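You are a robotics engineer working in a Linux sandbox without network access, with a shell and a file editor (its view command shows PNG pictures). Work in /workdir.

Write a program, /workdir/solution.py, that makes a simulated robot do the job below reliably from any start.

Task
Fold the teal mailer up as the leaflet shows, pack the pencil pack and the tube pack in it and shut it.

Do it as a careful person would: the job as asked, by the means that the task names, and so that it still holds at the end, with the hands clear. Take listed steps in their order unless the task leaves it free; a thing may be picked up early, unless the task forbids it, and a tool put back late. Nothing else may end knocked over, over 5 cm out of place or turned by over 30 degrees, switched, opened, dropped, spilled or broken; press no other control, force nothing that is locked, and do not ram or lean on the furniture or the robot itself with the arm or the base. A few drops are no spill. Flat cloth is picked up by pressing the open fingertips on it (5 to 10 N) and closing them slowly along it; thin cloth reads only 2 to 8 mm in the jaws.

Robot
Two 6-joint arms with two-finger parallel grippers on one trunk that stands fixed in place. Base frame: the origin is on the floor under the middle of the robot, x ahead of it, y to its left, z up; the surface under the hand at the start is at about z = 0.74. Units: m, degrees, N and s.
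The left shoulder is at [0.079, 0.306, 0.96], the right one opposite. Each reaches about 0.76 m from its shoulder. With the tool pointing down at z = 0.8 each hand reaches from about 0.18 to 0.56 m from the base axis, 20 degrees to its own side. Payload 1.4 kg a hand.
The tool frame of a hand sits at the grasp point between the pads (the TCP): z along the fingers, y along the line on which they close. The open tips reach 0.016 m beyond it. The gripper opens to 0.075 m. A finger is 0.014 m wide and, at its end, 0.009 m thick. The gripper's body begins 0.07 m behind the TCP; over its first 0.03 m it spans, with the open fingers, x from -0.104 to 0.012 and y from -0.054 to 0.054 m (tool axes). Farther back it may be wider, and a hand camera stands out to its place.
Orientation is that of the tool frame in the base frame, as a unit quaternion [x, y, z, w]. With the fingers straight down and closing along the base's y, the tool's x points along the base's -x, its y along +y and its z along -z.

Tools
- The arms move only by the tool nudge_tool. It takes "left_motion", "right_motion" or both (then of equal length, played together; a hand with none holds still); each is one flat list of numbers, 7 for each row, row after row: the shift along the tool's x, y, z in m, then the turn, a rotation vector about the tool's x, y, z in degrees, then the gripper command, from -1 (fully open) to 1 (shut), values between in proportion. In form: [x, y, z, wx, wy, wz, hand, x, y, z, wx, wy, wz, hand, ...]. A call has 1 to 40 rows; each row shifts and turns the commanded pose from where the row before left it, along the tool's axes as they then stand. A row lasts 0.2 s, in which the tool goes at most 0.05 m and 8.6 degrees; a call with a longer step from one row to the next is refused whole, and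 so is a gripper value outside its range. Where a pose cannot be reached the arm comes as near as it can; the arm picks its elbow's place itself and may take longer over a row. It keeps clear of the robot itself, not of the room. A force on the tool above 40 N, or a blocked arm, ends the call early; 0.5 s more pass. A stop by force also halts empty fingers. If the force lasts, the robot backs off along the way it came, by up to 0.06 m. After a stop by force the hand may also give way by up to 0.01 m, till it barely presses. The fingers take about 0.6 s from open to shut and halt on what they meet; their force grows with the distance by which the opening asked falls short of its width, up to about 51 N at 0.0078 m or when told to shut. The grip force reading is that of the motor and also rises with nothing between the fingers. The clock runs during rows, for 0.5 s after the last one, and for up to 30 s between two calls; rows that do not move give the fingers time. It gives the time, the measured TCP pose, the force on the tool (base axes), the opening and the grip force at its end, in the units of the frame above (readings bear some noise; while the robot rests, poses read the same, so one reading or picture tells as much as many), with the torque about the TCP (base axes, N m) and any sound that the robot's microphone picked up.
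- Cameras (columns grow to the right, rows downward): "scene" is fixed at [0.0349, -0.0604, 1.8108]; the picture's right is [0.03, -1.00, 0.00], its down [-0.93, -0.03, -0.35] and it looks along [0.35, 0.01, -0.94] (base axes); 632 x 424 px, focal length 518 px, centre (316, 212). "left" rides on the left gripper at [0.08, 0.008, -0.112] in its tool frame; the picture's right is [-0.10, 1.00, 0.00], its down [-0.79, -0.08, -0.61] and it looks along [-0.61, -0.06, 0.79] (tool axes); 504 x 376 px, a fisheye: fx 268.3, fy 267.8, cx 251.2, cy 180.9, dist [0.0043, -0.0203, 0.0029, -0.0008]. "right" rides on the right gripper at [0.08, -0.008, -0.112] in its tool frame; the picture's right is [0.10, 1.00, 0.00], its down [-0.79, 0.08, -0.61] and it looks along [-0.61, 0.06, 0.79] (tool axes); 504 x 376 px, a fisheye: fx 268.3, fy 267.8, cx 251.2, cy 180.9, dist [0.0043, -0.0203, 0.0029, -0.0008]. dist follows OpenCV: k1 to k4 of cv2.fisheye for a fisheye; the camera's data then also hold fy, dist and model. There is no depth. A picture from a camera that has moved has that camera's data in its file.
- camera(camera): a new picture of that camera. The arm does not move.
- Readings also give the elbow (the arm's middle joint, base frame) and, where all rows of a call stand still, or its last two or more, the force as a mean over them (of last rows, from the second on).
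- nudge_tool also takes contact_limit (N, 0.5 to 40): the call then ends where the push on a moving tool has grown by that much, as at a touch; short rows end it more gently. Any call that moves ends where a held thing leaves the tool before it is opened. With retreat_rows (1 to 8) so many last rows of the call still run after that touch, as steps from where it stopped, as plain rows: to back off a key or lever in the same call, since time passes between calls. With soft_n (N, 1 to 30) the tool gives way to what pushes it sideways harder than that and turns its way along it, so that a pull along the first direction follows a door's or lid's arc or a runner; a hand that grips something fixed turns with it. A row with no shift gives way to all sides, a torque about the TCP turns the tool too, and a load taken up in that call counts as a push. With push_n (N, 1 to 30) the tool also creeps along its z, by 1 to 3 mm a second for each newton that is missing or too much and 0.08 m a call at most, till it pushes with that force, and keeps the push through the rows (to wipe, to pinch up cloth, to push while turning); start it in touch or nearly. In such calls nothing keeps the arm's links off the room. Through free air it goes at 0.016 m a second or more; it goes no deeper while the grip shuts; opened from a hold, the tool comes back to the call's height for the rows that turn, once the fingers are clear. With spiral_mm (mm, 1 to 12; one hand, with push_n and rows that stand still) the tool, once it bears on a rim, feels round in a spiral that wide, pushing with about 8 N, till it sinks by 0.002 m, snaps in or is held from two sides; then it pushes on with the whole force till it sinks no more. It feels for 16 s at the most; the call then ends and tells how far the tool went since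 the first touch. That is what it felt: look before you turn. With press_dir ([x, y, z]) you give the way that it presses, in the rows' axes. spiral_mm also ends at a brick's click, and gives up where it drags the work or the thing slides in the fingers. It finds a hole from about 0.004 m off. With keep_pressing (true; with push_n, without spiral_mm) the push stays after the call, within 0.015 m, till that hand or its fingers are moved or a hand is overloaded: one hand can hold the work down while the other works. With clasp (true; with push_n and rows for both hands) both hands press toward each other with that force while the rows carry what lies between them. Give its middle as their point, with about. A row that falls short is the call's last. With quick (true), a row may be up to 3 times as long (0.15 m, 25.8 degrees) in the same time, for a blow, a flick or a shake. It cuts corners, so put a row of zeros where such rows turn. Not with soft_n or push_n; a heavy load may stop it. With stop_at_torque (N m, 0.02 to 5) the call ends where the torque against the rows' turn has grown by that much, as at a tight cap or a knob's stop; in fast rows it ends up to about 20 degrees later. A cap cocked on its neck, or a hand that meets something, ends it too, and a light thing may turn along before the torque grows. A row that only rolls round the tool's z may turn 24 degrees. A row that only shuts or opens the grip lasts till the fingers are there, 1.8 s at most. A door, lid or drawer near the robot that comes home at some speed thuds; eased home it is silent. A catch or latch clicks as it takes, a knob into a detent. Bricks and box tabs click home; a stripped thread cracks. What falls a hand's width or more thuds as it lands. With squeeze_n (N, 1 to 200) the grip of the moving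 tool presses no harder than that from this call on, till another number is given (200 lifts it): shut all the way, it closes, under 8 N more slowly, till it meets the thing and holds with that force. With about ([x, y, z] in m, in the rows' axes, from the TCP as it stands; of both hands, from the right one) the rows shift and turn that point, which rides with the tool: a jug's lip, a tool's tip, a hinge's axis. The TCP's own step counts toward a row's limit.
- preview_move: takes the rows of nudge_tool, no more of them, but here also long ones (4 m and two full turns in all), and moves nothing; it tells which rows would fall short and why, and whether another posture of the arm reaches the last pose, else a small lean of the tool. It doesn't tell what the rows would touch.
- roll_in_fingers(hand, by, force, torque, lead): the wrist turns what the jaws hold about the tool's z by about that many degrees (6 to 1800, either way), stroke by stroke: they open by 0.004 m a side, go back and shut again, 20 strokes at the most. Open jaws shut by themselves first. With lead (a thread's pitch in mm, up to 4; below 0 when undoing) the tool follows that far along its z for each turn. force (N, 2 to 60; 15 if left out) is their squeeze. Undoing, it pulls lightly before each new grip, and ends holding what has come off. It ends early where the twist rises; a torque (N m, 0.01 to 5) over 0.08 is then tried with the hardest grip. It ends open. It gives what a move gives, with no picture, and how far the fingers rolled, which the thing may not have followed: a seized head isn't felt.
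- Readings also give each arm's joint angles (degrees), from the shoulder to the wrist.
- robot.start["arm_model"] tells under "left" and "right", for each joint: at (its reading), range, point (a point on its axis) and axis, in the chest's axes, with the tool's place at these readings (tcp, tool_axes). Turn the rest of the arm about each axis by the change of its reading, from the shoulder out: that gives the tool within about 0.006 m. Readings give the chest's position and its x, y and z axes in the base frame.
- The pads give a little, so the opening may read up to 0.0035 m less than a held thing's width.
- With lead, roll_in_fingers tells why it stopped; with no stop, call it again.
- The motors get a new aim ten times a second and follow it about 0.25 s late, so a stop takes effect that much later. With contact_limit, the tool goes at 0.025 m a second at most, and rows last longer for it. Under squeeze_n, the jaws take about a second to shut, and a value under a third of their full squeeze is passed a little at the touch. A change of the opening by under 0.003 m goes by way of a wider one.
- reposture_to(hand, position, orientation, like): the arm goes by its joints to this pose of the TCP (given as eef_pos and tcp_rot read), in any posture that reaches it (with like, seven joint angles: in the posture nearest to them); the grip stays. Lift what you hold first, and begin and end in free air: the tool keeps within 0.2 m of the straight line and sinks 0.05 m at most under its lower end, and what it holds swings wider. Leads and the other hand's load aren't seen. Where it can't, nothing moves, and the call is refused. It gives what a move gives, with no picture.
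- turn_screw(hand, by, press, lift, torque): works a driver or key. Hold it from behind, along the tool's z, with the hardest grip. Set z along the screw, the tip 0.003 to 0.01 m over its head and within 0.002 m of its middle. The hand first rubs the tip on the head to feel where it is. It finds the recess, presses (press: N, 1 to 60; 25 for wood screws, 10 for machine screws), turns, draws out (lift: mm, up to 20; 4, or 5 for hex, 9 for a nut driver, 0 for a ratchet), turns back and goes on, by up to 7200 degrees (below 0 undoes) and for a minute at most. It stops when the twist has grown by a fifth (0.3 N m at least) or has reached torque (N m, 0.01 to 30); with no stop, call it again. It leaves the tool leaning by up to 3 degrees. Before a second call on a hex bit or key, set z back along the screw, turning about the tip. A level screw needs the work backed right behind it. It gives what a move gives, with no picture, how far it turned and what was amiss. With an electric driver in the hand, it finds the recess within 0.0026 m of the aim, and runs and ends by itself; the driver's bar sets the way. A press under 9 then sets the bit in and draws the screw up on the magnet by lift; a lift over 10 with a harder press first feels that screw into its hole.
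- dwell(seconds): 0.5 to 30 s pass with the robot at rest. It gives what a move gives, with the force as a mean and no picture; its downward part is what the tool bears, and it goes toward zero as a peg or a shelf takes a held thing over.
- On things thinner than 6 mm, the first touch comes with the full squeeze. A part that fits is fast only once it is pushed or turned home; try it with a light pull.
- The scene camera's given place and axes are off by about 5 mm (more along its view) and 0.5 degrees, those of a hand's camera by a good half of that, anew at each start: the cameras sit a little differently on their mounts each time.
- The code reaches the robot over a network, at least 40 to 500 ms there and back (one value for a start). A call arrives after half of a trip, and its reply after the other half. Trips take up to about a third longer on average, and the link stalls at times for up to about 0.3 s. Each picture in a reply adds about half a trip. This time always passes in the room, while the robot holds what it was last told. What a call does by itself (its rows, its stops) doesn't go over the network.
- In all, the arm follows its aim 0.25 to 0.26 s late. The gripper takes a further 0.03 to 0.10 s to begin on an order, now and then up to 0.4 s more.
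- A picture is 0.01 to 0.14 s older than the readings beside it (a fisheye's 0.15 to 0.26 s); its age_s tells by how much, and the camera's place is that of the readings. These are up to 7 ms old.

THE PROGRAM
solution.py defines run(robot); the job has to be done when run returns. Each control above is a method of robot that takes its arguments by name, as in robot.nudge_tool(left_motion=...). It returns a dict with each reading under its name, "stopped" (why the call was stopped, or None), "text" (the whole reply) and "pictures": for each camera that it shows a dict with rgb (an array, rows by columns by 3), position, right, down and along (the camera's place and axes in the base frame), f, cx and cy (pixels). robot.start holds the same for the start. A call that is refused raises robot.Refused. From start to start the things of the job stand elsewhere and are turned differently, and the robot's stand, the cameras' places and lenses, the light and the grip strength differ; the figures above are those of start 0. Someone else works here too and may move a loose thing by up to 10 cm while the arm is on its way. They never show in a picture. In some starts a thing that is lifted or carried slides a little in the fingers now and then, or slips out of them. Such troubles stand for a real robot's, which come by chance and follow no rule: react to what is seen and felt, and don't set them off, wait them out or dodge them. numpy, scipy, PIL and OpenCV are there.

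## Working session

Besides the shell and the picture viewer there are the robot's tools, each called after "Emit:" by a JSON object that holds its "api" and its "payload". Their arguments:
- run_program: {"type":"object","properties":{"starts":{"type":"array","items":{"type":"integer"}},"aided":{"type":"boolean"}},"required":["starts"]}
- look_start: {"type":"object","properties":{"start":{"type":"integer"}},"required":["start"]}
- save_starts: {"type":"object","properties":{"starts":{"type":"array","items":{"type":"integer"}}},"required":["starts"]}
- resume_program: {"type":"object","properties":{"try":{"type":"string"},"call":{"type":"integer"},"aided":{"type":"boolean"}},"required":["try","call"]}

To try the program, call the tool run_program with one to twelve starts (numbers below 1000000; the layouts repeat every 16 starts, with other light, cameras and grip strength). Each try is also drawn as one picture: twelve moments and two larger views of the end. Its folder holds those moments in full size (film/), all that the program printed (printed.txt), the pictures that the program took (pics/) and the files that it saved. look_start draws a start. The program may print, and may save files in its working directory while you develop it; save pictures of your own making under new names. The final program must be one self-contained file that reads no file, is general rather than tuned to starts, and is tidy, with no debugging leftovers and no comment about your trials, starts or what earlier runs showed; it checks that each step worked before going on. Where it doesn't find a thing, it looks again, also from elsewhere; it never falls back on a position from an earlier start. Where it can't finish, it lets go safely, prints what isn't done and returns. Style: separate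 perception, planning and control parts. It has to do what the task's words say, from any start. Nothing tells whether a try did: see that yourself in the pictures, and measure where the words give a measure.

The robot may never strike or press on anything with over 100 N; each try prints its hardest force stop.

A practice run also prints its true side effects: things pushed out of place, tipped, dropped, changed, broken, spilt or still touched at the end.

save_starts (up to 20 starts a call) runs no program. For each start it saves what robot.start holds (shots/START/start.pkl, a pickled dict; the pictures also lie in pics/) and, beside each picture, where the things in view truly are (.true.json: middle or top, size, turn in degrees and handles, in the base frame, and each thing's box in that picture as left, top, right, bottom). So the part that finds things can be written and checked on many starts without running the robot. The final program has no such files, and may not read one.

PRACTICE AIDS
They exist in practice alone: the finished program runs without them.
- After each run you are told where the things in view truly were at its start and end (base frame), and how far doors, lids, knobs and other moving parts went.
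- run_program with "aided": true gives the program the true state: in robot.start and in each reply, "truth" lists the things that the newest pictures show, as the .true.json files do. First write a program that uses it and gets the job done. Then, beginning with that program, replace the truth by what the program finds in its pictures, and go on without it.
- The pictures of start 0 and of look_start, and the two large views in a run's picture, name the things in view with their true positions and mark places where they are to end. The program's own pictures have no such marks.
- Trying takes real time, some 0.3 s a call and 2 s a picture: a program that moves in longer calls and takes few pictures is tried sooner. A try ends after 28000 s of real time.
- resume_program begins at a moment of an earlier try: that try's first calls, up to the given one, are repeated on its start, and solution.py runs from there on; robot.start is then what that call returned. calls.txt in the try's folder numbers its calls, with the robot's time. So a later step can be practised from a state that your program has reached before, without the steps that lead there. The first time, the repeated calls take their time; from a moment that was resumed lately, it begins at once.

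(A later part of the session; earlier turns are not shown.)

```bash
cd /workdir && sed -n 1,330p src/d_skills.py
```

```text
from c_control import *


class Flaps:
    """Pinching up, clamping and bending the flaps of the blank, and carrying it by them."""

    def __init__(self, rig):
        self.rig = rig

    def pinch(self, handle, enough):
        """Tip a flap up, stroke after stroke, till it rests at this angle or more."""
        for _ in range(7):
            M = self.rig.approach(handle.hand, lambda M: [handle.pinching(M, handle.root, w) for w in (60, 22)], squeeze_n=200)
            if self.rig.belief.angle(handle.name) >= enough:
                return
            self.tip_up(handle, M)
        raise Setback(f"the {handle.name} flap does not come up")

    def tip_up(self, handle, M):
        """One finger holds the flap's root down while the other tips its edge up, for as long as the edge stays on it."""
        rig, hand, arm, press = self.rig, handle.hand, self.rig.arms[handle.hand], handle.PRESS
        angle = rig.belief.angle(handle.name)
        rig.move(hand, handle.pinching(M, handle.root, 10), shift=0.004)
        x = handle.root - 0.7 * (handle.where(M, arm.pose, handle.HEEL)[0] - handle.root)
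        rig.move(hand, handle.pinching(M, x, 3, press=1), shift=0.002)
        x = handle.where(M, arm.pose, handle.HEEL)[0]
        rig.move(hand, handle.pinching(M, x, 1, press=0.85 * press))
        flex = handle.where(M, arm.pose, handle.HEEL) - (x, 1)

        def on_heel(*keys):
            heel = -(arm.width / 2 + FINGER) / MM
            x, w = handle.where(M, arm.pose, heel) - flex
            return [handle.pinching(M, x, w + up, lift, share * press, heel, opening) for lift, share, opening, up in keys]

        rig.expect(20, {handle.name: angle + 12})
        with contextlib.suppress(Setback):
            rig.move(hand, handle.pinching(M, x, 1, 0, 0.85 * press, handle.HEEL + 2.5, handle.length - 4), hold=7, squeeze_n=7.5)
            rig.move(hand, on_heel((0.2, 1, handle.length - 14, 0)), degrees=0.9 if angle < 8 else 3, squeeze_n=11)
            rig.move(hand, on_heel(*((t, 1.05 - 0.2 * t, handle.length - 14, 0) for t in np.arange(2, 7) / 6)), degrees=2.6)
        for _ in range(2):
            lift, share = (handle.tipped(M, arm.pose), 0) if arm.astray else (1, 0.4)
            ways = on_heel((lift, share, 75, 0), (lift, 0, 75, 2), (0.85 * lift, 0, 75, 24), (0.1 * lift, 0, 75, 69))
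            with contextlib.suppress(Setback):
                rig.move(hand, ways[0], hold=2, squeeze_n=200)
                break
        rig.move(hand, ways[1:], shift=0.02)
        rig.belief.disturb(4 * MM, 2)

    def clamp(self, handle, standing, depth=DEPTH):
        """Close the jaws on a lifted flap; gives the angle at which they hold it."""
        rig, hand = self.rig, handle.hand

        def entry(M):
            return handle.entry(M, max(rig.belief.angle(handle.name), 20), depth, standing)

        ways = entry(rig.approach(hand, lambda M: entry(M)["near"], squeeze_n=200))
        need(rig.belief.angle(handle.name) > (30 if standing else 15), f"the {handle.name} flap lies too low to be clamped")
        rig.expect(20, {handle.name: 45})
        rig.move(hand, ways["astride"], shift=0.012 if standing else 0.008)
        rig.move(hand, ways["close"], 0.006, 4, 1)
        self.check_clamp(handle)
        return 88 if standing else 62

    def check_clamp(self, handle):
        need(0.7 * MM < self.rig.arms[handle.hand].width < 5.5 * MM, f"the {handle.name} flap is not in the jaws")

    def bend(self, handle, M, start, end, depth=DEPTH):
        angles = np.linspace(start, end, int(abs(end - start) / 8) + 2)[1:]
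        self.rig.move(handle.hand, [handle.held(M, a, depth, press=1 + 3 * (a > 125)) for a in angles], degrees=7)

    def carry(self, handle, path, angle, depth=DEPTH):
        self.rig.belief.expect_place(path[len(path) // 2], 0.06, 25)
        self.rig.move(handle.hand, [handle.held(M, angle, depth, up=2) for M in path], 0.03, 7)
        self.check_clamp(handle)
        self.rig.belief.expect_place(path[-1], 7 * MM, 3.5)

    def release(self, handle, M, angle, rest, depth=DEPTH):
        """Ease the flap back toward its rest as far as the arm can follow, and let it go."""
        rig, hand = self.rig, handle.hand
        eased = next((a for a in np.arange(max(rest + 8, 45), angle, 5)
                      if least_comfort(hand, [handle.held(M, a, d) for d in (depth, -30)]) > 8), angle)
        self.bend(handle, M, angle, eased, depth)
        rig.move(hand, handle.held(M, eased, depth, 30), hold=2)
        rig.move(hand, next((way for way in (handle.held(M, eased, d, 30) for d in (-30, -15)) if comfort(hand, way) > 3),
                            handle.held(M, eased, -5, 30)), shift=0.02)
        rig.expect(8, {handle.name: rest})
        rig.belief.disturb((eased - rest) * 0.3 * MM, 2)

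    def hop(self, hop):
        """Carry the mailer as planned, unless the pinch has pushed the hold out of reach."""
        rig, handle = self.rig, hop.handle
        if hop.pinch:
            self.pinch(hop.pinch, handle.STANDING if hop.standing else handle.LOW)
            if hop.pinch.hand != handle.hand:
                rig.retire(hop.pinch.hand)
        before = rig.belief.angle(handle.name)
        if hop.pinch and least_comfort(handle.hand, sum(handle.entry(rig.M, before, DEPTH, hop.standing).values(), [])) < 0:
            return
        angle = self.clamp(handle, hop.standing)
        M, shape = rig.M, apply(inverse(rig.M), rig.belief.points())
        if hop.angle != angle:
            self.bend(handle, M, angle, hop.angle)
        path = slide(M, hop.path[-1], shape, rig.room)
        self.carry(handle, path, hop.angle)
        self.release(handle, path[-1], hop.angle, max(before, rest_angle(hop.angle)))

    def crease_front(self, stations):
        """Bend the front wall far over, so that it stays up, and bring the blank to the next station."""
        rig, side = self.rig, stations.side
        handle, depth = Handle("front", HAND_AT[side], -side, -30 * side), 15
        angle = self.clamp(handle, True, depth)
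        M = rig.M
        rig.expect(20, {"front": 70})
        self.bend(handle, M, angle, 154, depth)
        self.bend(handle, M, 154, 88, depth)
        path = slide(M, stations.back, apply(inverse(M), rig.belief.points()), rig.room)
        self.carry(handle, path, 88, depth)
        self.release(handle, path[-1], 88, 78, depth)
        rig.expect(5, {name: min(rig.belief.angle(name), 12) for name in ("front ear+", "front ear-")})

    def crease_back(self, side):
        """With the floor held down, pull the back wall up by the tuck and push it far over by the lid."""
        rig, hand, holder = self.rig, HAND_AT[side], HAND_AT[-side]
        flat = rig.belief.angle("back") < 12
        if flat and rig.belief.angle("tuck") < Handle.LOW:
            margin, handle = Porter(rig.belief, rig.room).pinch("tuck", rig.M)
            need(margin > 2, "the tuck flap is out of reach")
            rig.retire(OTHER[handle.hand])
            self.pinch(handle, Handle.LOW)
        rig.retire(hand)
        M = rig.approach(holder, lambda M: [floor_hold(M, side, up) for up in (90, 40)])
        rig.move(holder, floor_hold(M, side, 2, 1), shift=0.008)
        rig.move(holder, floor_hold(M, side, 0, 17))
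        rig.expect(8, {"front": min(rig.belief.angle("front"), 70)})
        handle = Handle("back", hand, side, 0, -10)

        def plan(M):
            return back_wall_ways(M, handle, *(rig.belief.angle(name) for name in ("back", "lid", "tuck")))

        if flat:
            self.clamp(Handle("tuck", hand, side, 0, -10), False)
            ways = plan(rig.M)
            rig.expect(25, {"back": 45, "lid": -15, "tuck": 20})
            rig.move(hand, ways["pull"] + ways["lower"])
            self.check_clamp(handle)
            rig.move(hand, ways["open"], hold=2)
        else:
            ways = plan(rig.approach(hand, lambda M: plan(M)["near"], squeeze_n=200))
            rig.expect(25, {"back": 60, "lid": -20, "tuck": 15})
        rig.move(hand, ways["slide"], shift=0.015)
        rig.move(hand, ways["clamp"], hold=3)
        self.check_clamp(handle)
        rig.expect(20, {"back ear+": -25, "back ear-": -25})
        rig.move(hand, ways["fold"], shift=0.015)
        rig.move(holder, [floor_hold(M, side, up, 0, out) for up, out in ((0, 0), (47, 22), (72, 42), (110, 115))], shift=0.02)
        for way in ways["crease"]:
            rig.move(hand, way, hold=1)
        rig.move(hand, ways["stand"], shift=0.015)
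        rig.move(hand, ways["free"], hold=2)
        rig.move(hand, ways["leave"], shift=0.02)
        rig.expect(6, {"back": 86, "lid": -42, "tuck": 11})
        rig.expect(12, {"back ear+": -40, "back ear-": -40})
        rig.belief.disturb(4 * MM, 2)


class Sides:
    """Turning the ears in and rolling the side walls over them."""

    def __init__(self, rig):
        self.rig, self.clicks = rig, {}

    def hold_front(self, side, u, w, lean, outward=0):
        rig, hand = self.rig, HAND_AT[side]

        def astride(M, w):
            return front_hold(M, side, u, w, lean, outward, 35, rig.belief.angle("front"))

        M = rig.approach(hand, lambda M: [astride(M, 85)], squeeze_n=200)
        rig.move(hand, [astride(M, 45), front_hold(M, side, u, w, lean, outward, 35)], shift=0.015)
        rig.move(hand, front_hold(M, side, u, w, lean, outward), hold=3)
        need(0.7 * MM < rig.arms[hand].width < 5.5 * MM, "the front wall is not in the jaws")
        rig.expect(3, {"front": 89 - outward})

    def hold_wall(self, side):
        rig, hand = self.rig, HAND_AT[side]
        M = rig.approach(hand, lambda M: [wall_hold(M, side, 30, 65)], squeeze_n=200)
        rig.move(hand, wall_hold(M, side, 30, -6), shift=0.015)
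        rig.move(hand, wall_hold(M, side, 7.5, -6), hold=3)
        need(6 * MM < rig.arms[hand].width < 13 * MM, "the side wall is not in the jaws")

    def pin(self, side, station, press):
        """Slide the held mailer to a station and press it on the table there."""
        rig, hand = self.rig, HAND_AT[side]
        T = station @ inverse(rig.M) @ rig.arms[hand].way.T
        rig.move(hand, [Way(T), Way(T, force=-press * UP)], 0.012, 4)
        rig.belief.expect_place(station, 6 * MM, 3)

    def turn_ears(self, side):
        """Sweep both ears in, and again each one that does not stay there."""
        rig, hand = self.rig, HAND_AT[side]
        ears = {wall: wall + " ear" + TAG[side] for wall in ("back", "front")}
        for stroke in range(8):
            wall = next((wall for wall, ear in ears.items() if rig.belief.angle(ear) < (80 if stroke < 5 else 74)), None)
            if wall is None:
                return
            ways = ear_ways(rig.approach(hand, lambda M: ear_ways(M, side, wall)["above"]), side, wall)
            rig.expect(6, {name: rig.belief.angle(name) for name in ("back", "lid", *ears.values())})
            rig.expect(35, {ears[wall]: 65})
            for part, shift in (("behind", 0.015), ("hook", 0.012), ("sweep", 0.010), ("leave", 0.015)):
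                rig.move(hand, ways[part], shift)
            rig.look(hand)
        raise Setback("the ears do not stay turned in")

    def stand_back_wall(self, side):
        """Take the back ear and set its wall square."""
        rig, hand = self.rig, HAND_AT[side]
        M = rig.approach(hand, lambda M: [ear_grip(M, side, rig.belief.angle("back"), 34, 45)])
        wall = rig.belief.angle("back")
        rig.move(hand, [ear_grip(M, side, wall, 34), ear_grip(M, side, wall, 0)], shift=0.012, hold=2)
        rig.move(hand, ear_grip(M, side, 93, 0, press=3), degrees=3)
        rig.move(hand, [ear_grip(M, side, 90, 0), ear_grip(M, side, 90, 30)], hold=2)
        rig.move(hand, ear_grip(M, side, 90, 30, 45), shift=0.02)
        rig.expect(3, {"back": 87})

    def roll_wall(self, side, last):
        """The holder tips the box so that a fingertip gets under the side flap, which is then rolled over the ears."""
        rig, hand, holder = self.rig, HAND_AT[side], HAND_AT[-side]
        M = rig.approach(hand, lambda M: [side_tip(M, side, 240, 60)])
        hold, curl = inverse(M) @ rig.arms[holder].way.T, rig.belief.angle("inner" + TAG[side])
        rig.move(hand, side_tip(M, side, 228, 15), shift=0.015)
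        rig.move(holder, [Way(M @ hold), Way(tilted(M, side, 9) @ hold)], degrees=3)
        rig.move(hand, [side_tip(M, side, 199, 16), side_tip(M, side, 194, 27)], shift=0.012)
        rig.move(holder, [Way(M @ hold), Way(M @ hold, force=-10 * UP)], degrees=3)
        rig.expect(30, side_creases(side, 45, 30, 30))
        back_out = [side_tip(M, side, 240, 60)]
        for part in ("lift", "stand"):
            rig.move(hand, side_ways(M, side, part, curl), 0.012, 4)
            back_out = side_ways(M, side, part, curl)[::-1] + back_out
            if rig.arms[hand].lag > 0.015:
                rig.move(hand, back_out, 0.012, 4)
                raise Setback("the side flap catches on the finger")
        rig.expect(30, side_creases(side, 45, 45, 45))
        rig.move(hand, side_ways(M, side, "over", curl), 0.008, 4)
        self.double_up(M, side, last)

    def roll_again(self, side, last):
        """One finger pushes a side wall that has sprung open upright, and the other one comes down on its inner half."""
        rig, hand = self.rig, HAND_AT[side]
        M = rig.approach(hand, lambda M: [backed(sprung_ways(M, side)[0], 0.06)], squeeze_n=200)
        rig.move(hand, sprung_ways(M, side), 0.008, 4)
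        self.double_up(M, side, last)

    def double_up(self, M, side, last):
        """Shut the jaws on a side flap that stands between them, so that its inner half comes down inside."""
        rig, hand, holder = self.rig, HAND_AT[side], HAND_AT[-side]
        (leaning, upright), self.clicks[side] = side_ways(M, side, "squeeze"), rig.clicks
        rig.expect(20, side_creases(side, *SPRUNG))
        if last:
            rig.let_go(holder)
            rig.retire(holder)
        rig.move(hand, side_ways(M, side, "down"), 0.012, 4)
        rig.move(hand, Way(leaning.T, 0), 0.012, 4, 5, squeeze_n=22)
        rig.move(hand, Way(upright.T, 0, -3 * UP), degrees=3, hold=3, squeeze_n=8)
        need(6 * MM < rig.arms[hand].width < 13 * MM, "the side wall is not doubled up in the jaws")
        rig.expect(2, {wall + " ear" + TAG[side]: 90 for wall in ("front", "back")})
        self.seat(M, side)

    def seat(self, M, side):
        """With the jaws lightly shut on a doubled-up side wall, stroke its inner half down till the tab clicks into the floor."""
        rig, hand, arm = self.rig, HAND_AT[side], self.rig.arms[HAND_AT[side]]
        for attempt in range(5):
            if attempt or arm.grip > 16:
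                rig.move(hand, [wall_hold(M, side, 8.2, 3), wall_hold(M, side, 14, 3)], shift=0.004, hold=1, squeeze_n=200)
                rig.move(hand, wall_hold(M, side, 0, 3), hold=5, squeeze_n=7)
            rig.move(hand, wall_hold(M, side, 8.2), hold=3, squeeze_n=200)
            with contextlib.suppress(Slip):
                rig.move(hand, wall_hold(M, side, 8.2, -10, 14), shift=0.003, hold=1)
            if self.home(side) and (arm.grip < 22 or attempt > 1):
                break
        rig.expect(3, side_creases(side, *SHUT))
        rig.belief.disturb(4 * MM, 3)
        rig.let_go(hand, 0.03 if self.home(side) else 0.07)

    def home(self, side):
        """Whether a side wall's tab has clicked since that wall was last rolled."""
        return self.rig.clicks > self.clicks.get(side, np.inf)

    def stands(self, side):
        """Look whether a rolled side wall has stayed shut or has sprung open."""
        rig, hand = self.rig, HAND_AT[side]
        rig.move(hand, rig.route(hand, ridge_way(rig.M, side, 115)))
        rig.choose(hand, side_creases(side, *SHUT), side_creases(side, *SPRUNG))
        return rig.belief.angle("outer" + TAG[side]) > 75

    def press_ridge(self, side):
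        """Press on a side wall till its tab clicks into the floor."""
        rig, hand = self.rig, HAND_AT[side]
        rig.move(hand, ridge_way(rig.M, side, 66), shift=0.015)
        for press in (6, 13, 19):
            rig.move(hand, ridge_way(rig.M, side, 62, press))
            if self.home(side):
                break
        rig.move(hand, [ridge_way(rig.M, side, 64), ridge_way(rig.M, side, 115)], shift=0.015)


class Packs:
    """Looking at the packs from close by, picking them up and setting them down."""

    LOW, OVER_WALL = 0.03, 0.076

    def __init__(self, rig):
        self.rig = rig

    def spot(self, pack, hand, expected, radius=0.16):
        """A pack's pose from a hand's camera, if it lies near the expected one, be it higher or lower."""
        rig = self.rig
        sighting, best, quality = rig.sighting(rig.view(hand)), None, pack.faint
        for base in sorted(TABLE + np.array([0.002, 0.02, 0.04]), key=lambda base: abs(base - expected[2, 3])):
            P, found = find_pack(sighting, pack, rig.room, base, expected[:3, 3], radius)
            if found > quality:
                best, quality = P @ pose(R=turn(UP, 180 * (apart(P, expected)[1] > 90))), found + 0.03
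            if quality > pack.clear:
                break
        return best

    def inspect(self, pack, P):
        """Look from above whether a pack lies about here, and note what is seen."""
        rig = self.rig
        hand = "left" if P[1, 3] > 0 else "right"
        rig.retire(OTHER[hand])
```

```bash
cd /workdir && sed -n 330,570p src/d_skills.py
```

```text
        rig.retire(OTHER[hand])
        rig.go(hand, lookout(hand, np.clip(P[:3, 3], (0.28, -0.46, 0), (min(rig.room.foot - 0.07, 0.6), 0.46, 1))), squeeze_n=200)
        seen = self.spot(pack, hand, P)
        if seen is None:
            rig.room.empty.setdefault(pack, []).append(P[:3, 3])
        else:
            rig.room.packs[pack] = seen

    def take(self, pack, P, plan, opening):
        """Grip a pack lying at P as planned; the plan is made again if a close look finds it elsewhere."""
        rig, room = self.rig, self.rig.room
        for _ in range(4):
            transfer = plan(P)
            need(transfer, f"the {pack.name} cannot be gripped where it lies")
            hand, arm = transfer.hand, rig.arms[transfer.hand]
            rig.retire(OTHER[hand])
            rig.go(hand, Way(drawn_in(hand, P @ transfer.pick, 0.075), OPEN), squeeze_n=200)
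            expected, P = P, self.spot(pack, hand, P)
            room.packs.pop(pack, None)
            room.hints[pack] = expected if P is None else P
            need(P is not None, f"the {pack.name} is no longer there")
            if apart(P, expected)[0] < 0.025 and apart(P, expected)[1] < 10 and comfort(hand, Way(P @ transfer.pick)) > 0:
                break
        else:
            raise Setback(f"the {pack.name} does not keep still")
        pick = P @ transfer.pick
        rig.move(hand, [Way(shifted(pick, UP * up), opening) for up in (0.035, 0.008)], shift=0.012)
        if P[2, 3] < TABLE + 0.01:
            rig.move(hand, Way(shifted(pick, -UP * 0.006), force=-3 * UP), shift=0.002)
            pick = shifted(pick, UP * np.clip(arm.pose[2, 3] - pick[2, 3] + 0.006, -0.008, 0.004))
        rig.move(hand, [Way(pick), Way(pick), Way(pick, 0)], hold=6, squeeze_n=30)
        if abs(arm.width - pack.size[2]) < 5 * MM:
            self.topple(hand)
        elif not self.holds(pack, hand):
            room.empty.setdefault(pack, []).append(P[:3, 3])
        need(self.holds(pack, hand), f"the {pack.name} is not in the jaws")
        return transfer

    def topple(self, hand):
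        """Push over a pack that stands on its narrow side between the jaws, away from the mailer."""
        T = shifted(self.rig.arms[hand].way.T, UP * 0.022)
        away = T[:3, 1] * np.sign(T[:3, 1] @ (T[:3, 3] - self.rig.M[:3, 3]))
        self.rig.move(hand, [Way(T, 0.04), Way(shifted(T, away * 0.01), OPEN), Way(shifted(T, away * 0.055))], shift=0.008, squeeze_n=200)

    def holds(self, pack, hand):
        return abs(self.rig.arms[hand].width - pack.size[1] + 2 * MM) < 6 * MM

    @contextlib.contextmanager
    def carrying(self, pack, transfer):
        """After a setback, a pack still held is set down, off the mailer; either way it is next looked for where the hand left it."""
        rig, hand, hints = self.rig, transfer.hand, self.rig.room.hints
        origin = hints[pack] @ transfer.pick
        try:
            yield
        except Setback:
            held = rig.arms[hand].pose @ inverse(transfer.grip)
            hints[pack] = table_pose(*held[:2, 3], yaw_of(held))
            rig.room.packs.pop(pack, None)
            if self.holds(pack, hand):
                place = hints[pack] @ transfer.grip
                if in_mailer(inverse(rig.M) @ hints[pack], 0.08):
                    place = origin
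                    rig.move(hand, rig.route(hand, Way(drawn_in(hand, place, self.OVER_WALL))), shift=0.03)
                hints[pack] = self.put(pack, transfer, place)
            raise
        hints.pop(pack)

    def put(self, pack, transfer, place):
        """Set the held pack down with the hand at this pose; gives the pack's pose."""
        rig, hand, arm = self.rig, transfer.hand, self.rig.arms[transfer.hand]
        ups = (max(arm.way.T[2, 3] - place[2, 3], 0.02), 0.012)
        rig.move(hand, [Way(shifted(place, UP * up)) for up in ups], shift=0.012)
        rig.move(hand, Way(place, force=-3 * UP), shift=0.003)
        need(self.holds(pack, hand), f"the {pack.name} is no longer in the jaws")
        here, slack = arm.pose, pack.size[1] + 0.009
        rig.move(hand, [Way(here)] + [Way(here, slack) for _ in range(4)] + [Way(shifted(here, UP * 0.045)),
                        Way(drawn_in(hand, here, 0.065)), Way(drawn_in(hand, here, 0.085), OPEN)], shift=0.02, squeeze_n=200)
        Q = here @ inverse(transfer.grip)
        return pose([*Q[:2, 3], (place @ inverse(transfer.grip))[2, 3]], turn(UP, yaw_of(Q)))

    def lift(self, transfer, height):
        """Bring the held pack's bottom to this height over the table, or at least clear of what it lay on."""
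        T = self.rig.arms[transfer.hand].way.T
        lift = max(TABLE + height - (T @ inverse(transfer.grip))[2, 3], 0.012)
        self.rig.move(transfer.hand, Way(drawn_in(transfer.hand, T, lift)), shift=0.015)

    def set_aside(self, pack, P, plan):
        rig = self.rig
        transfer = self.take(pack, P, plan, 0.07)
        with self.carrying(pack, transfer):
            self.lift(transfer, self.LOW)
            rig.move(transfer.hand, rig.route(transfer.hand, Way(shifted(transfer.place, UP * self.LOW))), shift=0.03)
            rig.room.packs[pack] = self.put(pack, transfer, transfer.place)

    def ways_in(self, hand, over):
        """Low over the table to beside the mailer, and then just clear of its wall."""
        rig = self.rig
        outward = rig.M[:3, 0] * np.sign(rig.M[:3, 0] @ (rig.arms[hand].way.T[:3, 3] - rig.M[:3, 3]))
        beside = [Way(shifted(over, outward * distance + UP * (self.LOW - self.OVER_WALL))) for distance in (0.175, 0.21, 0.26, 0.32)]
        beside = [way for way in beside if comfort(hand, way) > 3 and thing_gap(way.T, 0.04, rig.belief.points()) > 0.012]
        options = []
        for way in beside:
            high = Way(drawn_in(hand, beside[0].T, self.OVER_WALL - self.LOW))
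            with contextlib.suppress(Setback):
                options.append(rig.route(hand, way) + [beside[0], high, Way(over)])
        return min(options or [rig.route(hand, Way(over))], key=lambda ways: max(way.T[2, 3] for way in ways) + len(ways) * 0.1 * MM)

    def see_mailer(self, pack, hand, P):
        """Look at the mailer past a pack that is at P; with other cameras too, if the hand's own leaves doubt."""
        rig = self.rig
        rig.room.packs[pack] = P
        fit = rig.look(hand)
        need(fit and fit.good or rig.look(OTHER[hand]) or fit or rig.look("scene"), "the mailer is not to be seen")

    def stow(self, pack, P, plan, opening):
        """Move a pack into the mailer, which is looked at from just above and followed, and see where both lie afterward."""
        rig = self.rig
        transfer = self.take(pack, P, plan, opening)
        hand, arm, place = transfer.hand, rig.arms[transfer.hand], inverse(rig.M) @ transfer.place
        over = shifted(place, UP * (self.OVER_WALL - pack.berth[2]))
        with self.carrying(pack, transfer):
            if in_mailer(inverse(rig.M) @ rig.room.hints[pack], 0.06):
                self.lift(transfer, self.OVER_WALL)
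            else:
                self.lift(transfer, self.LOW)
                rig.move(hand, self.ways_in(hand, rig.M @ over), shift=0.03)
            for _ in range(3):
                self.see_mailer(pack, hand, arm.pose @ inverse(transfer.grip))
                if steps(arm.way.T, rig.M @ over, 0.025, 12) == 1:
                    break
                need(least_comfort(hand, [Way(over), Way(place)], rig.M) > 0, "the mailer has gone out of this grip's reach")
                rig.move(hand, rig.route(hand, Way(rig.M @ over), pack), shift=0.03)
            else:
                raise Setback("the mailer does not keep still")
            expected = self.put(pack, transfer, rig.M @ place)
        seen = self.spot(pack, hand, expected, 0.09)
        self.see_mailer(pack, hand, expected if seen is None else seen)


class Lid:
    """Standing the lid up, turning its wings and tuck flap in, and lowering it."""

    def __init__(self, rig):
        self.rig, self.squared = rig, False

    def stand(self):
        rig = self.rig

        def ways(M):
            return raise_lid_ways(M, rig.belief.angle("back") + rig.belief.angle("lid"))

        way = ways(rig.approach("right", lambda M: [backed(ways(M)["astride"][0], 0.11)], squeeze_n=200))
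        rig.expect(20, {"lid": -25})
        rig.move("right", way["astride"], shift=0.015)
        rig.move("right", way["raise"], 0.010, 5)
        rig.move("right", way["clamp"], hold=3)
        need(0.7 * MM < rig.arms["right"].width < 8 * MM, "the lid is not in the jaws")
        rig.move("right", way["hold"])
        rig.expect(3, {"back": 90, "lid": -1})
        rig.expect(6, {"tuck": 6})

    def turn_wing(self, wing):
        """Roll a wing flat against the lid, which is then held upright."""
        rig, hand = self.rig, wing.hand

        def plan(M):
            return wing.ways(M, 0 if rig.arms[OTHER[hand]].holding else rig.belief.angle("back") + rig.belief.angle("lid") - 90)

        ways = plan(rig.approach(hand, lambda M: plan(M)["above"]))
        rig.expect(35, {wing.name: 60})
        rig.move(hand, ways["behind"], shift=0.02)
        rig.move(hand, ways["turn"], shift=0.008)
        rig.move(hand, ways["roll"], shift=0.008)
        rig.move(hand, ways["clamp"], shift=0.008, hold=3)
        need(0.7 * MM < rig.arms[hand].width < 8 * MM, f"the {hand} wing and the lid are not in the jaws")
        rig.move(hand, ways["hold"], 0.01, 5)
        rig.expect(2, {wing.name: 172, "lid": 0})
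        rig.belief.disturb(3 * MM, 2)

    def leave_wing(self, wing):
        self.rig.move(wing.hand, wing.ways(self.rig.M)["leave"], shift=0.012)
        self.rig.expect(10, {wing.name: 96})

    def lower(self):
        """The left hand turns the lid while the right one keeps the tuck flap bent, till it is inside the front wall."""
        rig = self.rig
        M = rig.M
        rig.go("right", backed(tuck_way(M, 0, -15, 4), 0, 0.035))
        rig.expect(35, {"tuck": 50})
        rig.move("right", tuck_way(M, 0, -15, 4), shift=0.02)
        rig.move("right", [tuck_way(M, 0, *key) for key in TUCK_KEYS], shift=0.008)
        rig.expect(35, {"lid": 30})
        for keys in STEER_KEYS:
            rig.move_together(dict(zip(HANDS, map(list, zip(*(steer_ways(M, *key) for key in keys))))), shift=0.02)

        def clamp(opening=0, p=LEFT_WING.clamp, force=(0, 0, 0)):
            return LEFT_WING.on_lid(M, p, 71, opening, force)

        rig.move_together({"left": clamp(force=(0, 0, 2)), "right": [tuck_way(M, 71, 100, -22, 28, 0), tuck_way(M, 71, 100, -22, 22, 0, 12),
                                                                   at(M, (0, -64, 120), aim(35, -15, 0))]}, shift=0.012)
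        rig.move("right", [lid_top(M, -30, 112), lid_top(M, -32, 93, 2)], shift=0.008)
        rig.move("left", [clamp(8), clamp(8), clamp(12, (75, 68, 0)), clamp(12, (125, 95, -4))], shift=0.01)
        rig.expect(10, {LEFT_WING.name: 100})
        rig.expect(4, {"front": 87})
        rig.belief.expect_place(M @ pose((-0.012, 0.006, 0), turn(UP, 11)), 4 * MM, 3)
        self.press_down(M)

    def press_down(self, M):
        rig = self.rig
        rig.move("right", [lid_top(M, -34, 80, 3), lid_top(M, -36, 65, 5)], shift=0.006)
        rig.move("right", lid_top(M, -36, 62, 7), shift=0.003)
        rig.move("right", [lid_top(M, -36, w) for w in (66, 80, 130)], shift=0.008)
        rig.expect(20, {"lid": 80})
        rig.expect(8, {"tuck": 88})
        rig.belief.disturb(8 * MM, 5)

    def is_shut(self):
        """Look from the side whether the lid lies on the box, stands ajar or has sprung open."""
        rig = self.rig
        rig.retire("left")
        rig.go("right", beside_lid(rig.M), squeeze_n=200)
        rig.choose("right", *({"lid": lid, "tuck": tuck} for lid, tuck in ((90, 89), (76, 101), (58, 70), (36, 65), (12, 52))))
        return rig.belief.angle("lid") > 83

    def square(self):
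        """Press the front wall, which the tuck flap has pushed out a little, back against the box."""
        rig, M, self.squared = self.rig, self.rig.M, True
        for hand, way in square_ways(M, 20, 50).items():
            rig.go(hand, way)
        for keys, shift in ((((20,),), 0.015), (((4,), (0, 0, 5)), 0.005), (((4,), (20,), (20, 50)), 0.015)):
            ways = [square_ways(M, *key) for key in keys]
            rig.move_together({hand: [way[hand] for way in ways] for hand in HANDS}, shift)
        rig.expect(2, {"front": 90})
        rig.belief.disturb(5 * MM, 3)
```

```bash
cd /workdir && cat src/e_job.py
```

```text
from d_skills import *
# ======================================================================================
# The job
# ======================================================================================


class Job:
    """The steps in their order. Each one looks at how things stand, so it can be begun again after a setback."""

    ATTEMPTS = 8

    def __init__(self, robot):
        self.rig = rig = Rig(robot)
        self.flaps, self.sides, self.packs, self.lid = Flaps(rig), Sides(rig), Packs(rig), Lid(rig)
        self.stations, self.done = None, 0

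    def steps(self):
        return [("find the things", self.find_things),
                ("stand the front wall", self.front_wall),
                ("stand the back wall", self.back_wall),
                ("fold the first side wall", lambda: self.side_wall(-self.stations.side)),
                ("fold the second side wall", lambda: self.side_wall(self.stations.side)),
                *((f"put the {pack.name} in", lambda pack=pack: self.put_in(pack)) for pack in PACKS),
                ("shut the lid", self.shut)]

    def run(self):
        steps_ = self.steps()
        while self.done < len(steps_) and self.attempt(*steps_[self.done]):
            self.done += 1
        self.withdraw()
        if self.done < len(steps_):
            print("Not done: " + "; ".join(name for name, _ in steps_[self.done:]))

    def attempt(self, name, step):
        for attempt in range(self.ATTEMPTS):
            try:
                if attempt:
                    self.withdraw()
                    self.rig.belief.disturb(0.02, 8)
                    self.survey()
                step()
                return True
            except Exception as setback:
                print(f"Setback while trying to {name}: {setback}")
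        return False

    def withdraw(self):
        """Let go of everything and bring both hands to their perches, as far as they can get there."""
        rig = self.rig
        for hand, arm in rig.arms.items():
            arm.way = Way(arm.pose, arm.way.opening)
            opening = min(arm.width + (0.05 if 6 * MM < arm.width < 30 * MM else 0.024), OPEN)
            for _ in range(2 * (arm.pose[2, 3] < TABLE + 0.21)):
                with contextlib.suppress(Setback):
                    rig.let_go(hand, opening, 0.07, 0.02)
                    break
        for hand in HANDS * 2:
            with contextlib.suppress(Setback):
                rig.retire(hand)

    def survey(self):
        """Look at the mailer with the hands out of the way."""
        for spot in PERCHES:
            self.rig.retire(spot=spot)
            if any([self.rig.look(hand) for hand in HANDS]):
                return
        raise Setback("the mailer is not to be seen")

    def find_things(self):
        rig, belief = self.rig, self.rig.belief
        for spot in PERCHES:
            rig.retire(spot=spot)
            views = [rig.view(camera) for camera in ("scene", *HANDS)]
            found = sorted(((*locate_mailer(rig.sighting(view)), view) for view in views), key=lambda option: -option[1])
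            if found[0][1] > 0.35:
                break
        belief.expect_place(found[0][0], 0.02, 5)
        rig.room.chart([rig.sighting(found[0][2])])
        views = [view for _, _, view in found if rig.learn(view)]
        need(views, "the mailer is not to be seen")
        rig.room.leaflet = np.zeros((0, 2))
        rig.room.chart([rig.sighting(view) for view in views])
        for pack in PACKS:
            self.find(pack, views)

    def find(self, pack, views=()):
        """Where a pack lies: it is looked for where it was last, then from one perch after another."""
        rig, room = self.rig, self.rig.room
        if pack not in room.packs and pack in room.hints:
            self.packs.inspect(pack, room.hints.pop(pack))
        for spot in PERCHES:
            if pack in room.packs:
                break
            if not views:
                rig.retire(spot=spot)
                views = [rig.view(camera) for camera in ("scene", *HANDS)]
            P, quality = max((find_pack(rig.sighting(view), pack, room) for view in views), key=lambda option: option[1])
            if quality > pack.clear:
                room.packs[pack] = P
            elif quality > pack.faint:
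                self.packs.inspect(pack, P)
            views = ()
        if pack not in room.packs:
            room.empty.pop(pack, None)
            raise Setback(f"the {pack.name} is not to be seen")
        return room.packs[pack]

    def park(self, pack, area):
        rig = self.rig

        def plan(P):
            places, points = parking_places(pack, P, area, rig.room), np.vstack([rig.belief.points(), rig.room.points(pack)])
            return plan_transfer(pack, P, places, points, 0.07) or plan_transfer(pack, P, places, points, 0.07, True)

        self.packs.set_aside(pack, self.find(pack), plan)

    def clear_the_way(self, hop):
        """Set aside the packs that the mailer would run into."""
        area = working_area(self.rig.M, hop.path, self.stations, self.rig.room)
        for pack in PACKS:
            if distance_to(area, pack, self.find(pack)) < 0.02:
                self.park(pack, area)

    def lies_at(self, station, shift, degrees):
        distance, angle = apart(self.rig.M, getattr(self.stations, station))
        return distance < shift and angle < degrees

    def bring(self, station, shift=0.035, degrees=9):
        """Carry the mailer to a station, with its front wall up far enough to be taken from above."""
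        rig = self.rig
        for _ in range(6):
            if self.stations and rig.belief.angle("front") >= Handle.STANDING and self.lies_at(station, shift, degrees):
                return
            choices = [self.stations] if self.stations else [Stations(rig.room, side) for side in (1, -1)]
            goals = [getattr(stations, station) for stations in choices]
            hop, goal = Porter(rig.belief, rig.room).plan(rig.M, goals)
            self.stations = next(stations for stations, option in zip(choices, goals) if option is goal)
            if station == "front":
                self.clear_the_way(hop)
            rig.retire(OTHER[(hop.pinch or hop.handle).hand])
            self.flaps.hop(hop)
        raise Setback("the mailer does not get to its working place")

    def front_wall(self):
        if self.rig.belief.angle("front") < 64:
            self.bring("front")
            self.rig.retire(HAND_AT[-self.stations.side])
            self.flaps.crease_front(self.stations)
            need(self.rig.look(HAND_AT[-self.stations.side]) or self.rig.look("scene"), "the mailer is not to be seen")
        need(self.rig.belief.angle("front") >= 64, "the front wall does not stay up")

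    def back_wall(self):
        if self.rig.belief.angle("back") < 74:
            self.bring("back")
            self.flaps.crease_back(self.stations.side)
            self.survey()
        need(self.rig.belief.angle("back") >= 74, "the back wall does not stay up")

    def side_wall(self, side):
        """Turn the ears in, roll the side flap over them, and press and stroke it till it clicks home."""
        rig, sides, last = self.rig, self.sides, self.sides.home(-side)
        if rig.belief.angle("outer" + TAG[side]) < 75:
            self.roll_side(side, last)
        for attempt in range(4):
            need(sides.stands(side), "the side wall has sprung open")
            if sides.home(side):
                break
            if attempt % 2:
                sides.hold_wall(side)
                sides.seat(rig.M, side)
            else:
                sides.press_ridge(side)
        need(sides.home(side), "the side wall does not click home")
        if rig.arms[HAND_AT[-side]].holding:
            rig.let_go(HAND_AT[-side])

    def roll_side(self, side, last):
        rig, sides = self.rig, self.sides
        self.bring("sides", 0.06, 15)
        rig.retire(HAND_AT[side])
        if last:
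            sides.hold_wall(-side)
        else:
            sides.hold_front(-side, 58, 9, 25, outward=3.5 if side in sides.clicks else 2)
        sides.pin(-side, self.stations.sides, 10)
        outer, top, inner = (rig.belief.angle(name + TAG[side]) for name in ("outer", "top", "inner"))
        if outer > 25 and top + inner > 85:
            return sides.roll_again(side, last)
        if outer < 25:
            sides.turn_ears(side)
        if not last:
            sides.stand_back_wall(side)
        sides.roll_wall(side, last)

    def put_in(self, pack):
        """Bring a pack to its berth, and again if it lies in the way of the lid's flaps."""
        rig, room = self.rig, self.rig.room
        for attempt in range(5):
            if pack not in room.packed and in_mailer(inverse(rig.M) @ self.find(pack)):
                room.packed[pack] = inverse(rig.M) @ room.packs.pop(pack)
            inside = pack in room.packed
            if inside and (berthed(pack, room.packed[pack]) or attempt > 1):
                return
            P, opening = (rig.M @ room.packed[pack], pack.size[1] + 0.016) if inside else (room.packs[pack], 0.07)

            def plan(P):
                return plan_transfer(pack, P, [rig.M @ pose(pack.berth)], np.vstack([rig.belief.points(), room.leaflet_points()]), opening)

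            if plan(P):
                room.packed.pop(pack, None)
                self.packs.stow(pack, P, plan, opening)
            elif inside:
                return
            elif not self.lies_at("sides", 0.05, 12):
                self.bring("sides")
            else:
                self.park(pack, rig.belief.points()[:, :2])
        need(pack in room.packed, f"the {pack.name} cannot be brought into the mailer")

    def turn_wings(self):
        """Turn in the wings that are not yet; the left hand is left holding the lid upright."""
        rig, lid = self.rig, self.lid
        if least_comfort("left", [front_hold(rig.M, -1, 38, w, 20) for w in (22, 85)]) < 3:
            self.bring("lid")
        rig.retire("right")
        if rig.belief.angle(LEFT_WING.name) < 70 or rig.belief.angle("lid") < 0:
            self.sides.hold_front(-1, 38, 22, 20)
            self.sides.pin(-1, self.stations.lid, 8)
            lid.stand()
            rig.let_go("left")
            lid.turn_wing(LEFT_WING)
            rig.let_go("right", 0.024, 0.11)
        else:
            lid.turn_wing(LEFT_WING)
            self.sides.pin(-1, self.stations.lid, 2.5)
        if rig.belief.angle(RIGHT_WING.name) < 80:
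            lid.turn_wing(RIGHT_WING)
            lid.leave_wing(RIGHT_WING)

    def shut(self):
        rig, lid = self.rig, self.lid
        if rig.belief.angle("lid") < 65:
            self.turn_wings()
            lid.lower()
        for _ in range(5):
            if not lid.is_shut():
                need(rig.belief.angle("lid") >= 65, "the lid has sprung open")
                rig.go("right", lid_top(rig.M, -32, 115))
                lid.press_down(rig.M)
            elif lid.squared:
                return
            else:
                lid.square()
        raise Setback("the lid does not stay shut")


def run(robot):
    Job(robot).run()
```

```bash
cd /workdir && cat src/a_geometry.py
```

```text
"""Fold the teal mailer, pack the two packs in it and shut it."""
import contextlib
import copy
import itertools
import math

import cv2
import numpy as np
from scipy.ndimage import map_coordinates, median_filter
from scipy.optimize import least_squares
from scipy.spatial import ConvexHull, cKDTree
from scipy.spatial.transform import Rotation

# ======================================================================================
# Geometry
# ======================================================================================

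HANDS = ("left", "right")
SIDE = {"left": 1.0, "right": -1.0}
OTHER = {"left": "right", "right": "left"}
EX, EY, UP = np.eye(3)
MM = 1e-3
TABLE = 0.74
TIP = 0.016


def sind(a):
    return np.sin(np.radians(a))


def cosd(a):
    return np.cos(np.radians(a))


def wrap(a, period=360.0):
    return (a + period / 2) % period - period / 2


def unit(v):
    v = np.asarray(v, float)
    return v / (np.linalg.norm(v, axis=-1, keepdims=True) + 1e-12)


def exp_rot(v):
    t = float(np.sqrt(v[0] ** 2 + v[1] ** 2 + v[2] ** 2)) + 1e-12
    k = np.array([[0, -v[2], v[1]], [v[2], 0, -v[0]], [-v[1], v[0], 0]]) / t
    return np.eye(3) + np.sin(t) * k + (1 - np.cos(t)) * k @ k


def log_rot(R):
    return Rotation.from_matrix(R).as_rotvec()


def turn(axis, degrees):
    return exp_rot(unit(axis) * np.radians(degrees))


def pose(p=(0, 0, 0), R=np.eye(3)):
    T = np.eye(4)
    T[:3, :3], T[:3, 3] = R, p
    return T


def inverse(T):
    return pose(-T[:3, :3].T @ T[:3, 3], T[:3, :3].T)


def apply(T, points):
    return np.asarray(points, float) @ T[:3, :3].T + T[:3, 3]


def shifted(T, d):
    return pose(T[:3, 3] + d, T[:3, :3])


def nudged(T, twist):
    """T shifted by twist[:3] and turned about its own origin by twist[3:], in outer axes."""
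    return pose(T[:3, 3] + twist[:3], exp_rot(twist[3:]) @ T[:3, :3])


def frame(z, x):
    z = unit(z)
    x = unit(x - z * np.dot(x, z))
    return np.column_stack([x, np.cross(z, x), z])


def table_pose(x, y, yaw):
    return pose([x, y, TABLE], turn(UP, yaw))


def yaw_of(T):
    return float(np.degrees(np.arctan2(T[1, 0], T[0, 0])))


def between(A, B, t):
    R = A[:3, :3] @ exp_rot(t * log_rot(A[:3, :3].T @ B[:3, :3]))
    return pose(A[:3, 3] * (1 - t) + B[:3, 3] * t, R)


def steps(A, B, shift, degrees):
    angle = np.degrees(np.linalg.norm(log_rot(A[:3, :3].T @ B[:3, :3])))
    return max(1, int(np.ceil(max(np.linalg.norm(A[:3, 3] - B[:3, 3]) / shift, angle / degrees) - 1e-9)))


class Kinematics:
    """One arm's joint chain, all joints at zero, and its closed-form inverse."""

    LOW = np.radians([-148, -88, 2, -88, 2, -118])
    HIGH = np.radians([173, 118, 175, 88, 178, 118])

    def __init__(self, hand):
        s = self.side = SIDE[hand]
        y = 0.3 * s
        self.shoulder = np.array([0.06, y, 0.96])
        self.points = np.array([[0.06, y, 0.92], [0.08, y, 0.96], [0.08, y, 1.224],
                                [0.02, y, 1.469], [0.02, y, 1.543], [0.02, y, 1.543]])
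        self.axes = np.array([[0, 0, -s], [0, 1, 0], [0, 1, 0], [0, 1, 0], [-s, 0, 0], [0, 1, 0]], float)
        self.tool = pose([0.064, y - s * 0.1663, 1.543], [[1, 0, 0], [0, 0, -s], [0, s, 0]])

    def chain(self, q):
        """The tool pose, and a point on each joint's axis with that axis."""
        T, points, axes = np.eye(4), [], []
        for p, a, angle in zip(self.points, self.axes, q):
            points.append(apply(T, p))
            axes.append(T[:3, :3] @ a)
            R = exp_rot(a * angle)
            T = T @ pose(p - R @ p, R)
        return T @ self.tool, np.array(points), np.array(axes)

    def forward(self, q):
        return self.chain(q)[0]

    def jacobian(self, q):
        T, points, axes = self.chain(q)
        return np.vstack([np.cross(axes, T[:3, 3] - points).T, axes.T])

    def solve(self, T):
        """Joint angles for a tool pose, or None beyond the arm's length."""
        s = self.side
        x, z = T[:3, 0].tolist(), T[:3, 2].tolist()
        wrist = (T[:3, 3] - 0.1663 * T[:3, 2] - 0.044 * T[:3, 0] - self.shoulder).tolist()
        azimuth = math.atan2(wrist[1], wrist[0])
        ca, sa = math.cos(azimuth), math.sin(azimuth)
        pitch = math.atan2(ca * z[0] + sa * z[1], z[2]) % (2 * math.pi)
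        cp, sp = math.cos(pitch), math.sin(pitch)
        r, h = math.hypot(wrist[0], wrist[1]) - 0.02 - 0.074 * sp, wrist[2] - 0.074 * cp
        upper, fore, crank = 0.264, math.hypot(0.06, 0.245), math.atan2(0.06, 0.245)
        c = (r * r + h * h - upper ** 2 - fore ** 2) / (2 * upper * fore)
        if abs(c) > 1:
            return None
        elbow = math.acos(c)
        lift = math.atan2(r, h) - math.atan2(fore * math.sin(elbow), upper + fore * c)
        sway = math.acos(min(max(s * (sa * z[0] - ca * z[1]), -1), 1))
        ahead, aside = ca * x[0] + sa * x[1], ca * x[1] - sa * x[0]
        roll = math.atan2(-s * aside * math.sin(sway) - (sp * ahead + cp * x[2]) * math.cos(sway), cp * ahead - sp * x[2])
        return np.array([-s * azimuth, lift, elbow + crank, pitch - lift - elbow - crank, sway, roll])

    def slack(self, q):
        """Degrees left to the nearest joint limit or to a stretched elbow."""
        return math.degrees(min(np.minimum(q - self.LOW, self.HIGH - q).min(), q[2] - 0.5))

    def margin(self, T):
        q = self.solve(T)
        return -90.0 if q is None else self.slack(q)


KINEMATICS = {hand: Kinematics(hand) for hand in HANDS}


# ======================================================================================
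# The mailer: u runs along its length, v toward the lid, w up
# ======================================================================================

CARD = 3 * MM
HALF_LENGTH = 88 * MM
TAG, HAND_AT = {1: "+", -1: "-"}, {1: "right", -1: "left"}
SPANS = {"lid": (-60, 100), "front ear": (-25, 105), "back ear": (-60, 105), "wing": (-20, 180)}


class Panel:
    """A convex piece of the blank. Its outline (mm) begins and ends on its crease."""

    def __init__(self, name, parent, outward, outline, creases=()):
        self.name, self.parent = name, parent
        self.span = np.radians(SPANS.get(name.strip("+-"), (-8, 120)))
        self.outline = np.column_stack([np.array(outline) * MM, np.zeros(len(outline))])
        self.hinge = (self.outline[0] + self.outline[-1]) / 2
        self.axis = np.cross([*outward, 0.0], UP)
        self.middle = self.outline.mean(0)
        self.along = unit(np.roll(self.outline, -1, 0) - self.outline)
        self.normals = np.cross(self.along, UP)
        self.normals *= np.sign(((self.outline - self.middle) * self.normals).sum(1))[:, None]
        self.creases = {len(outline) - 1, *creases}

    def contains(self, points, margin=0.0):
        return (points @ self.normals.T - (self.outline * self.normals).sum(1) < margin).all(-1)


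def _panels():
    def symmetric(half):
        return half + [(-u, v) for u, v in reversed(half)]

    corner = [(49 + 22 * cosd(a), 238 + 22 * sind(a)) for a in (0, 30, 60, 90)]
    panels = [
        Panel("floor", None, (1, 0), symmetric([(88, -51.5), (88, 51.5)]), (0, 1, 2)),
        Panel("front", "floor", (0, -1), symmetric([(85, -51.5), (85, -109.5)]), (0, 2)),
        Panel("back", "floor", (0, 1), symmetric([(85, 51.5), (85, 109.5)]), (0, 1, 2)),
        Panel("lid", "back", (0, 1), symmetric([(77, 109.5), (77, 209)]), (0, 1, 2)),
        Panel("tuck", "lid", (0, 1), symmetric([(71, 209)] + corner)),
    ]
    ear = [(85, 55), (130, 55), (130, 92), (108, 107), (85, 107)]
    wing = [(77, 114), (85, 116), (95, 121), (105, 129), (115, 140), (125, 154), (125, 186), (77, 203)]
    for s, tag in TAG.items():
        def add(name, parent, outline, creases=()):
            panels.append(Panel(name + tag, parent, (s, 0), [(s * u, v) for u, v in outline], creases))

        add("front ear", "front", [(u, -v) for u, v in ear])
        add("back ear", "back", ear)
        add("wing", "lid", wing)
        add("outer", "floor", [(88, -53), (146.3, -53), (146.3, 53), (88, 53)], (1,))
        add("top", "outer" + tag, [(146.3, -49.5), (153, -49.5), (153, 49.5), (146.3, 49.5)], (1,))
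        add("inner", "top" + tag, [(153, -49.5), (209.5, -47), (209.5, 47), (153, 49.5)])
    return panels


PANELS = _panels()
INDEX = {panel.name: k for k, panel in enumerate(PANELS)}
PARENT = [INDEX.get(panel.parent, -1) for panel in PANELS]


def panel_poses(M, angles):
    """For each panel, the motion from the flat blank's mid-plane to its place; angles in radians."""
    poses = [M @ pose([0, 0, CARD / 2])]
    for panel, parent, angle in zip(PANELS[1:], PARENT[1:], angles):
        R = exp_rot(panel.axis * angle)
        poses.append(poses[parent] @ pose(panel.hinge - R @ panel.hinge, R))
    return np.array(poses)


def carried_by():
    """Which panels (rows) each crease (columns) carries."""
    table = np.zeros((len(PANELS), len(PANELS)), bool)
    for k in range(1, len(PANELS)):
        table[k] = table[PARENT[k]]
        table[k, k] = True
    return table[:, 1:]


CARRIED = carried_by()


def _panel_samples(panel, spacing=12 * MM):
    low, high = panel.outline.min(0), panel.outline.max(0)
    grid = np.array([[u, v, 0] for u in np.arange(low[0], high[0], 2 * spacing) for v in np.arange(low[1], high[1], 2 * spacing)])
    borders = [np.linspace(a, b, int(np.linalg.norm(b - a) / spacing) + 1, endpoint=False)
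               for a, b in zip(panel.outline, np.roll(panel.outline, -1, 0))]
    return np.vstack([grid[panel.contains(grid)]] + borders)


PANEL_SAMPLES = [_panel_samples(panel) for panel in PANELS]


def mailer_points(M, angles):
    return np.vstack([apply(T, samples) for T, samples in zip(panel_poses(M, angles), PANEL_SAMPLES)])
```

```bash
cd /workdir && cat dev/show.sh; cat dev/ends.py; cat dev/drift.py; grep -n "Setback" runs/085_start71/log.txt | head -20; ls runs/085_start71 | head -50
```

```text
#!/bin/bash
# show.sh RUN FROM TO
cut -c1-230 /workdir/runs/$1/log.txt | sed -n "/^ *${2:-1} /,/^ *${3:-9999} /p" | sed 's/ r\[-\?[01] -\?[01] -\?[01]\]//g; s/ e\[-\?[012] -\?[012] -\?[012]\]//g; s/ F\[-\?[012] -\?[012] -\?[012]\]//g; s/<[a-z_]* t/ t/; s/ g0\b//g; s/ loc\[-\?[012] -\?[012] -\?[012]\]//'
import re,sys,glob,numpy as np
for r in sorted(sum((glob.glob('/workdir/runs/%s*'%n) for n in sys.argv[1:]),[])):
    st={}; M0=None; out=[]; M=None; leans=None
    for l in open(r+'/log.txt'):
        m=re.match(r'\s+\d+ LOOK (\w+) approach:8<roll_wall',l)
        if m:
            hand=m.group(1); M0=M; out=[]; new=r[14:17]>='085'; leans=[46,46,46,46,44] if new else [42,42,42,42]; continue
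        m=re.match(r'(\d+) (\w+):(\d+)<\S* t\d+/\d+ \[(-?\d+) (-?\d+) (-?\d+)\](?:tilt(\d+))?',l)
        if not m: continue
        for k,v in re.findall(r' ([a-z]+[+-]?)=(-?\d+)',l): st[k]=int(v)
        M=np.array([int(x) for x in m.groups()[3:6]]); tilt=int(m.group(7) or 0)
        if leans and m.group(2)=='roll_wall':
            lean=np.radians(leans.pop(0)); s=1 if hand=='right' else -1; t='+' if s>0 else '-'; H=hand[0].upper()
            e=re.search(r'\|'+H+r'\[(-?\d+) (-?\d+) (-?\d+)\]',l)
            if e: tip=np.array([s*int(e.group(1)),int(e.group(3))])
            a=np.radians(np.cumsum([tilt,st.get('out'+t,0),st.get('top'+t,0),st.get('in'+t,0)]))
            p=np.array([-s*(M[1]-M0[1]),1.5+88*np.sin(a[0])])+np.array([88,58.3,6.7,56.5])@np.c_[np.cos(a),np.sin(a)]
            d=p-tip
            if len(leans)<(3 if new else 2): out.append('t%d %d/%d/%d al%.0f pp%.0f'%(tilt,st.get('out'+t,0),st.get('top'+t,0),st.get('in'+t,0),d@[np.sin(lean),np.cos(lean)],d@[-np.cos(lean),np.sin(lean)]))
            if not leans: print(r[-11:],H,' | '.join(out))
import re,sys,glob,numpy as np
rows=[]
for r in sorted(sum((glob.glob('/workdir/runs/%s*'%n) for n in sys.argv[1:]),[])):
    seq=None
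    for l in open(r+'/log.txt'):
        m=re.match(r'\s+\d+ LOOK (\w+) approach:8<roll_wall',l)
        if m: hand=m.group(1); seq=[]; continue
        m=re.match(r'(\d+) roll_wall:(\d+)<\S* t\d+/\d+ \[(-?\d+) (-?\d+) (-?\d+)\]',l)
        if m and seq is not None:
            H='L' if hand=='right' else 'R'; e=re.search(r'\|'+H+r'\[(-?\d+) (-?\d+) (-?\d+)\]',l)
            seq.append((np.array([int(x) for x in m.groups()[2:]]),e and np.array([int(x) for x in e.groups()])))
            if len(seq)==4:
                s=1 if hand=='right' else -1; dM=seq[3][0]-seq[0][0]; dh=seq[3][1]-seq[0][1]
                rows.append([-s*dM[1],s*dh[0],dM[0],dh[1],abs(seq[0][1][1])>30]); seq=None
a=np.array(rows,float)
for k in (1,0):
    b=a[a[:,4]==k]; print('front hold' if k else 'wall hold',len(b),'u true',b[:,0].mean().round(1),b[:,0].std().round(1),'resid',(b[:,0]-b[:,1]).mean().round(1),(b[:,0]-b[:,1]).std().round(1),'v',b[:,2].mean().round(1),b[:,2].std().round(1),(b[:,2]-b[:,3]).mean().round(1),(b[:,2]-b[:,3]).std().round(1))
    print(b[:,:2].T.astype(int))
calls.txt
film
film.png
log.txt
pics
printed.txt
s004_take.pkl
s015_take.pkl
s029_take.pkl
s040_hop.pkl
s040_pinch.pkl
s042_tip_up.pkl
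s052_tip_up.pkl
s062_tip_up.pkl
solution.py
step0.pkl
step1.pkl
views
```

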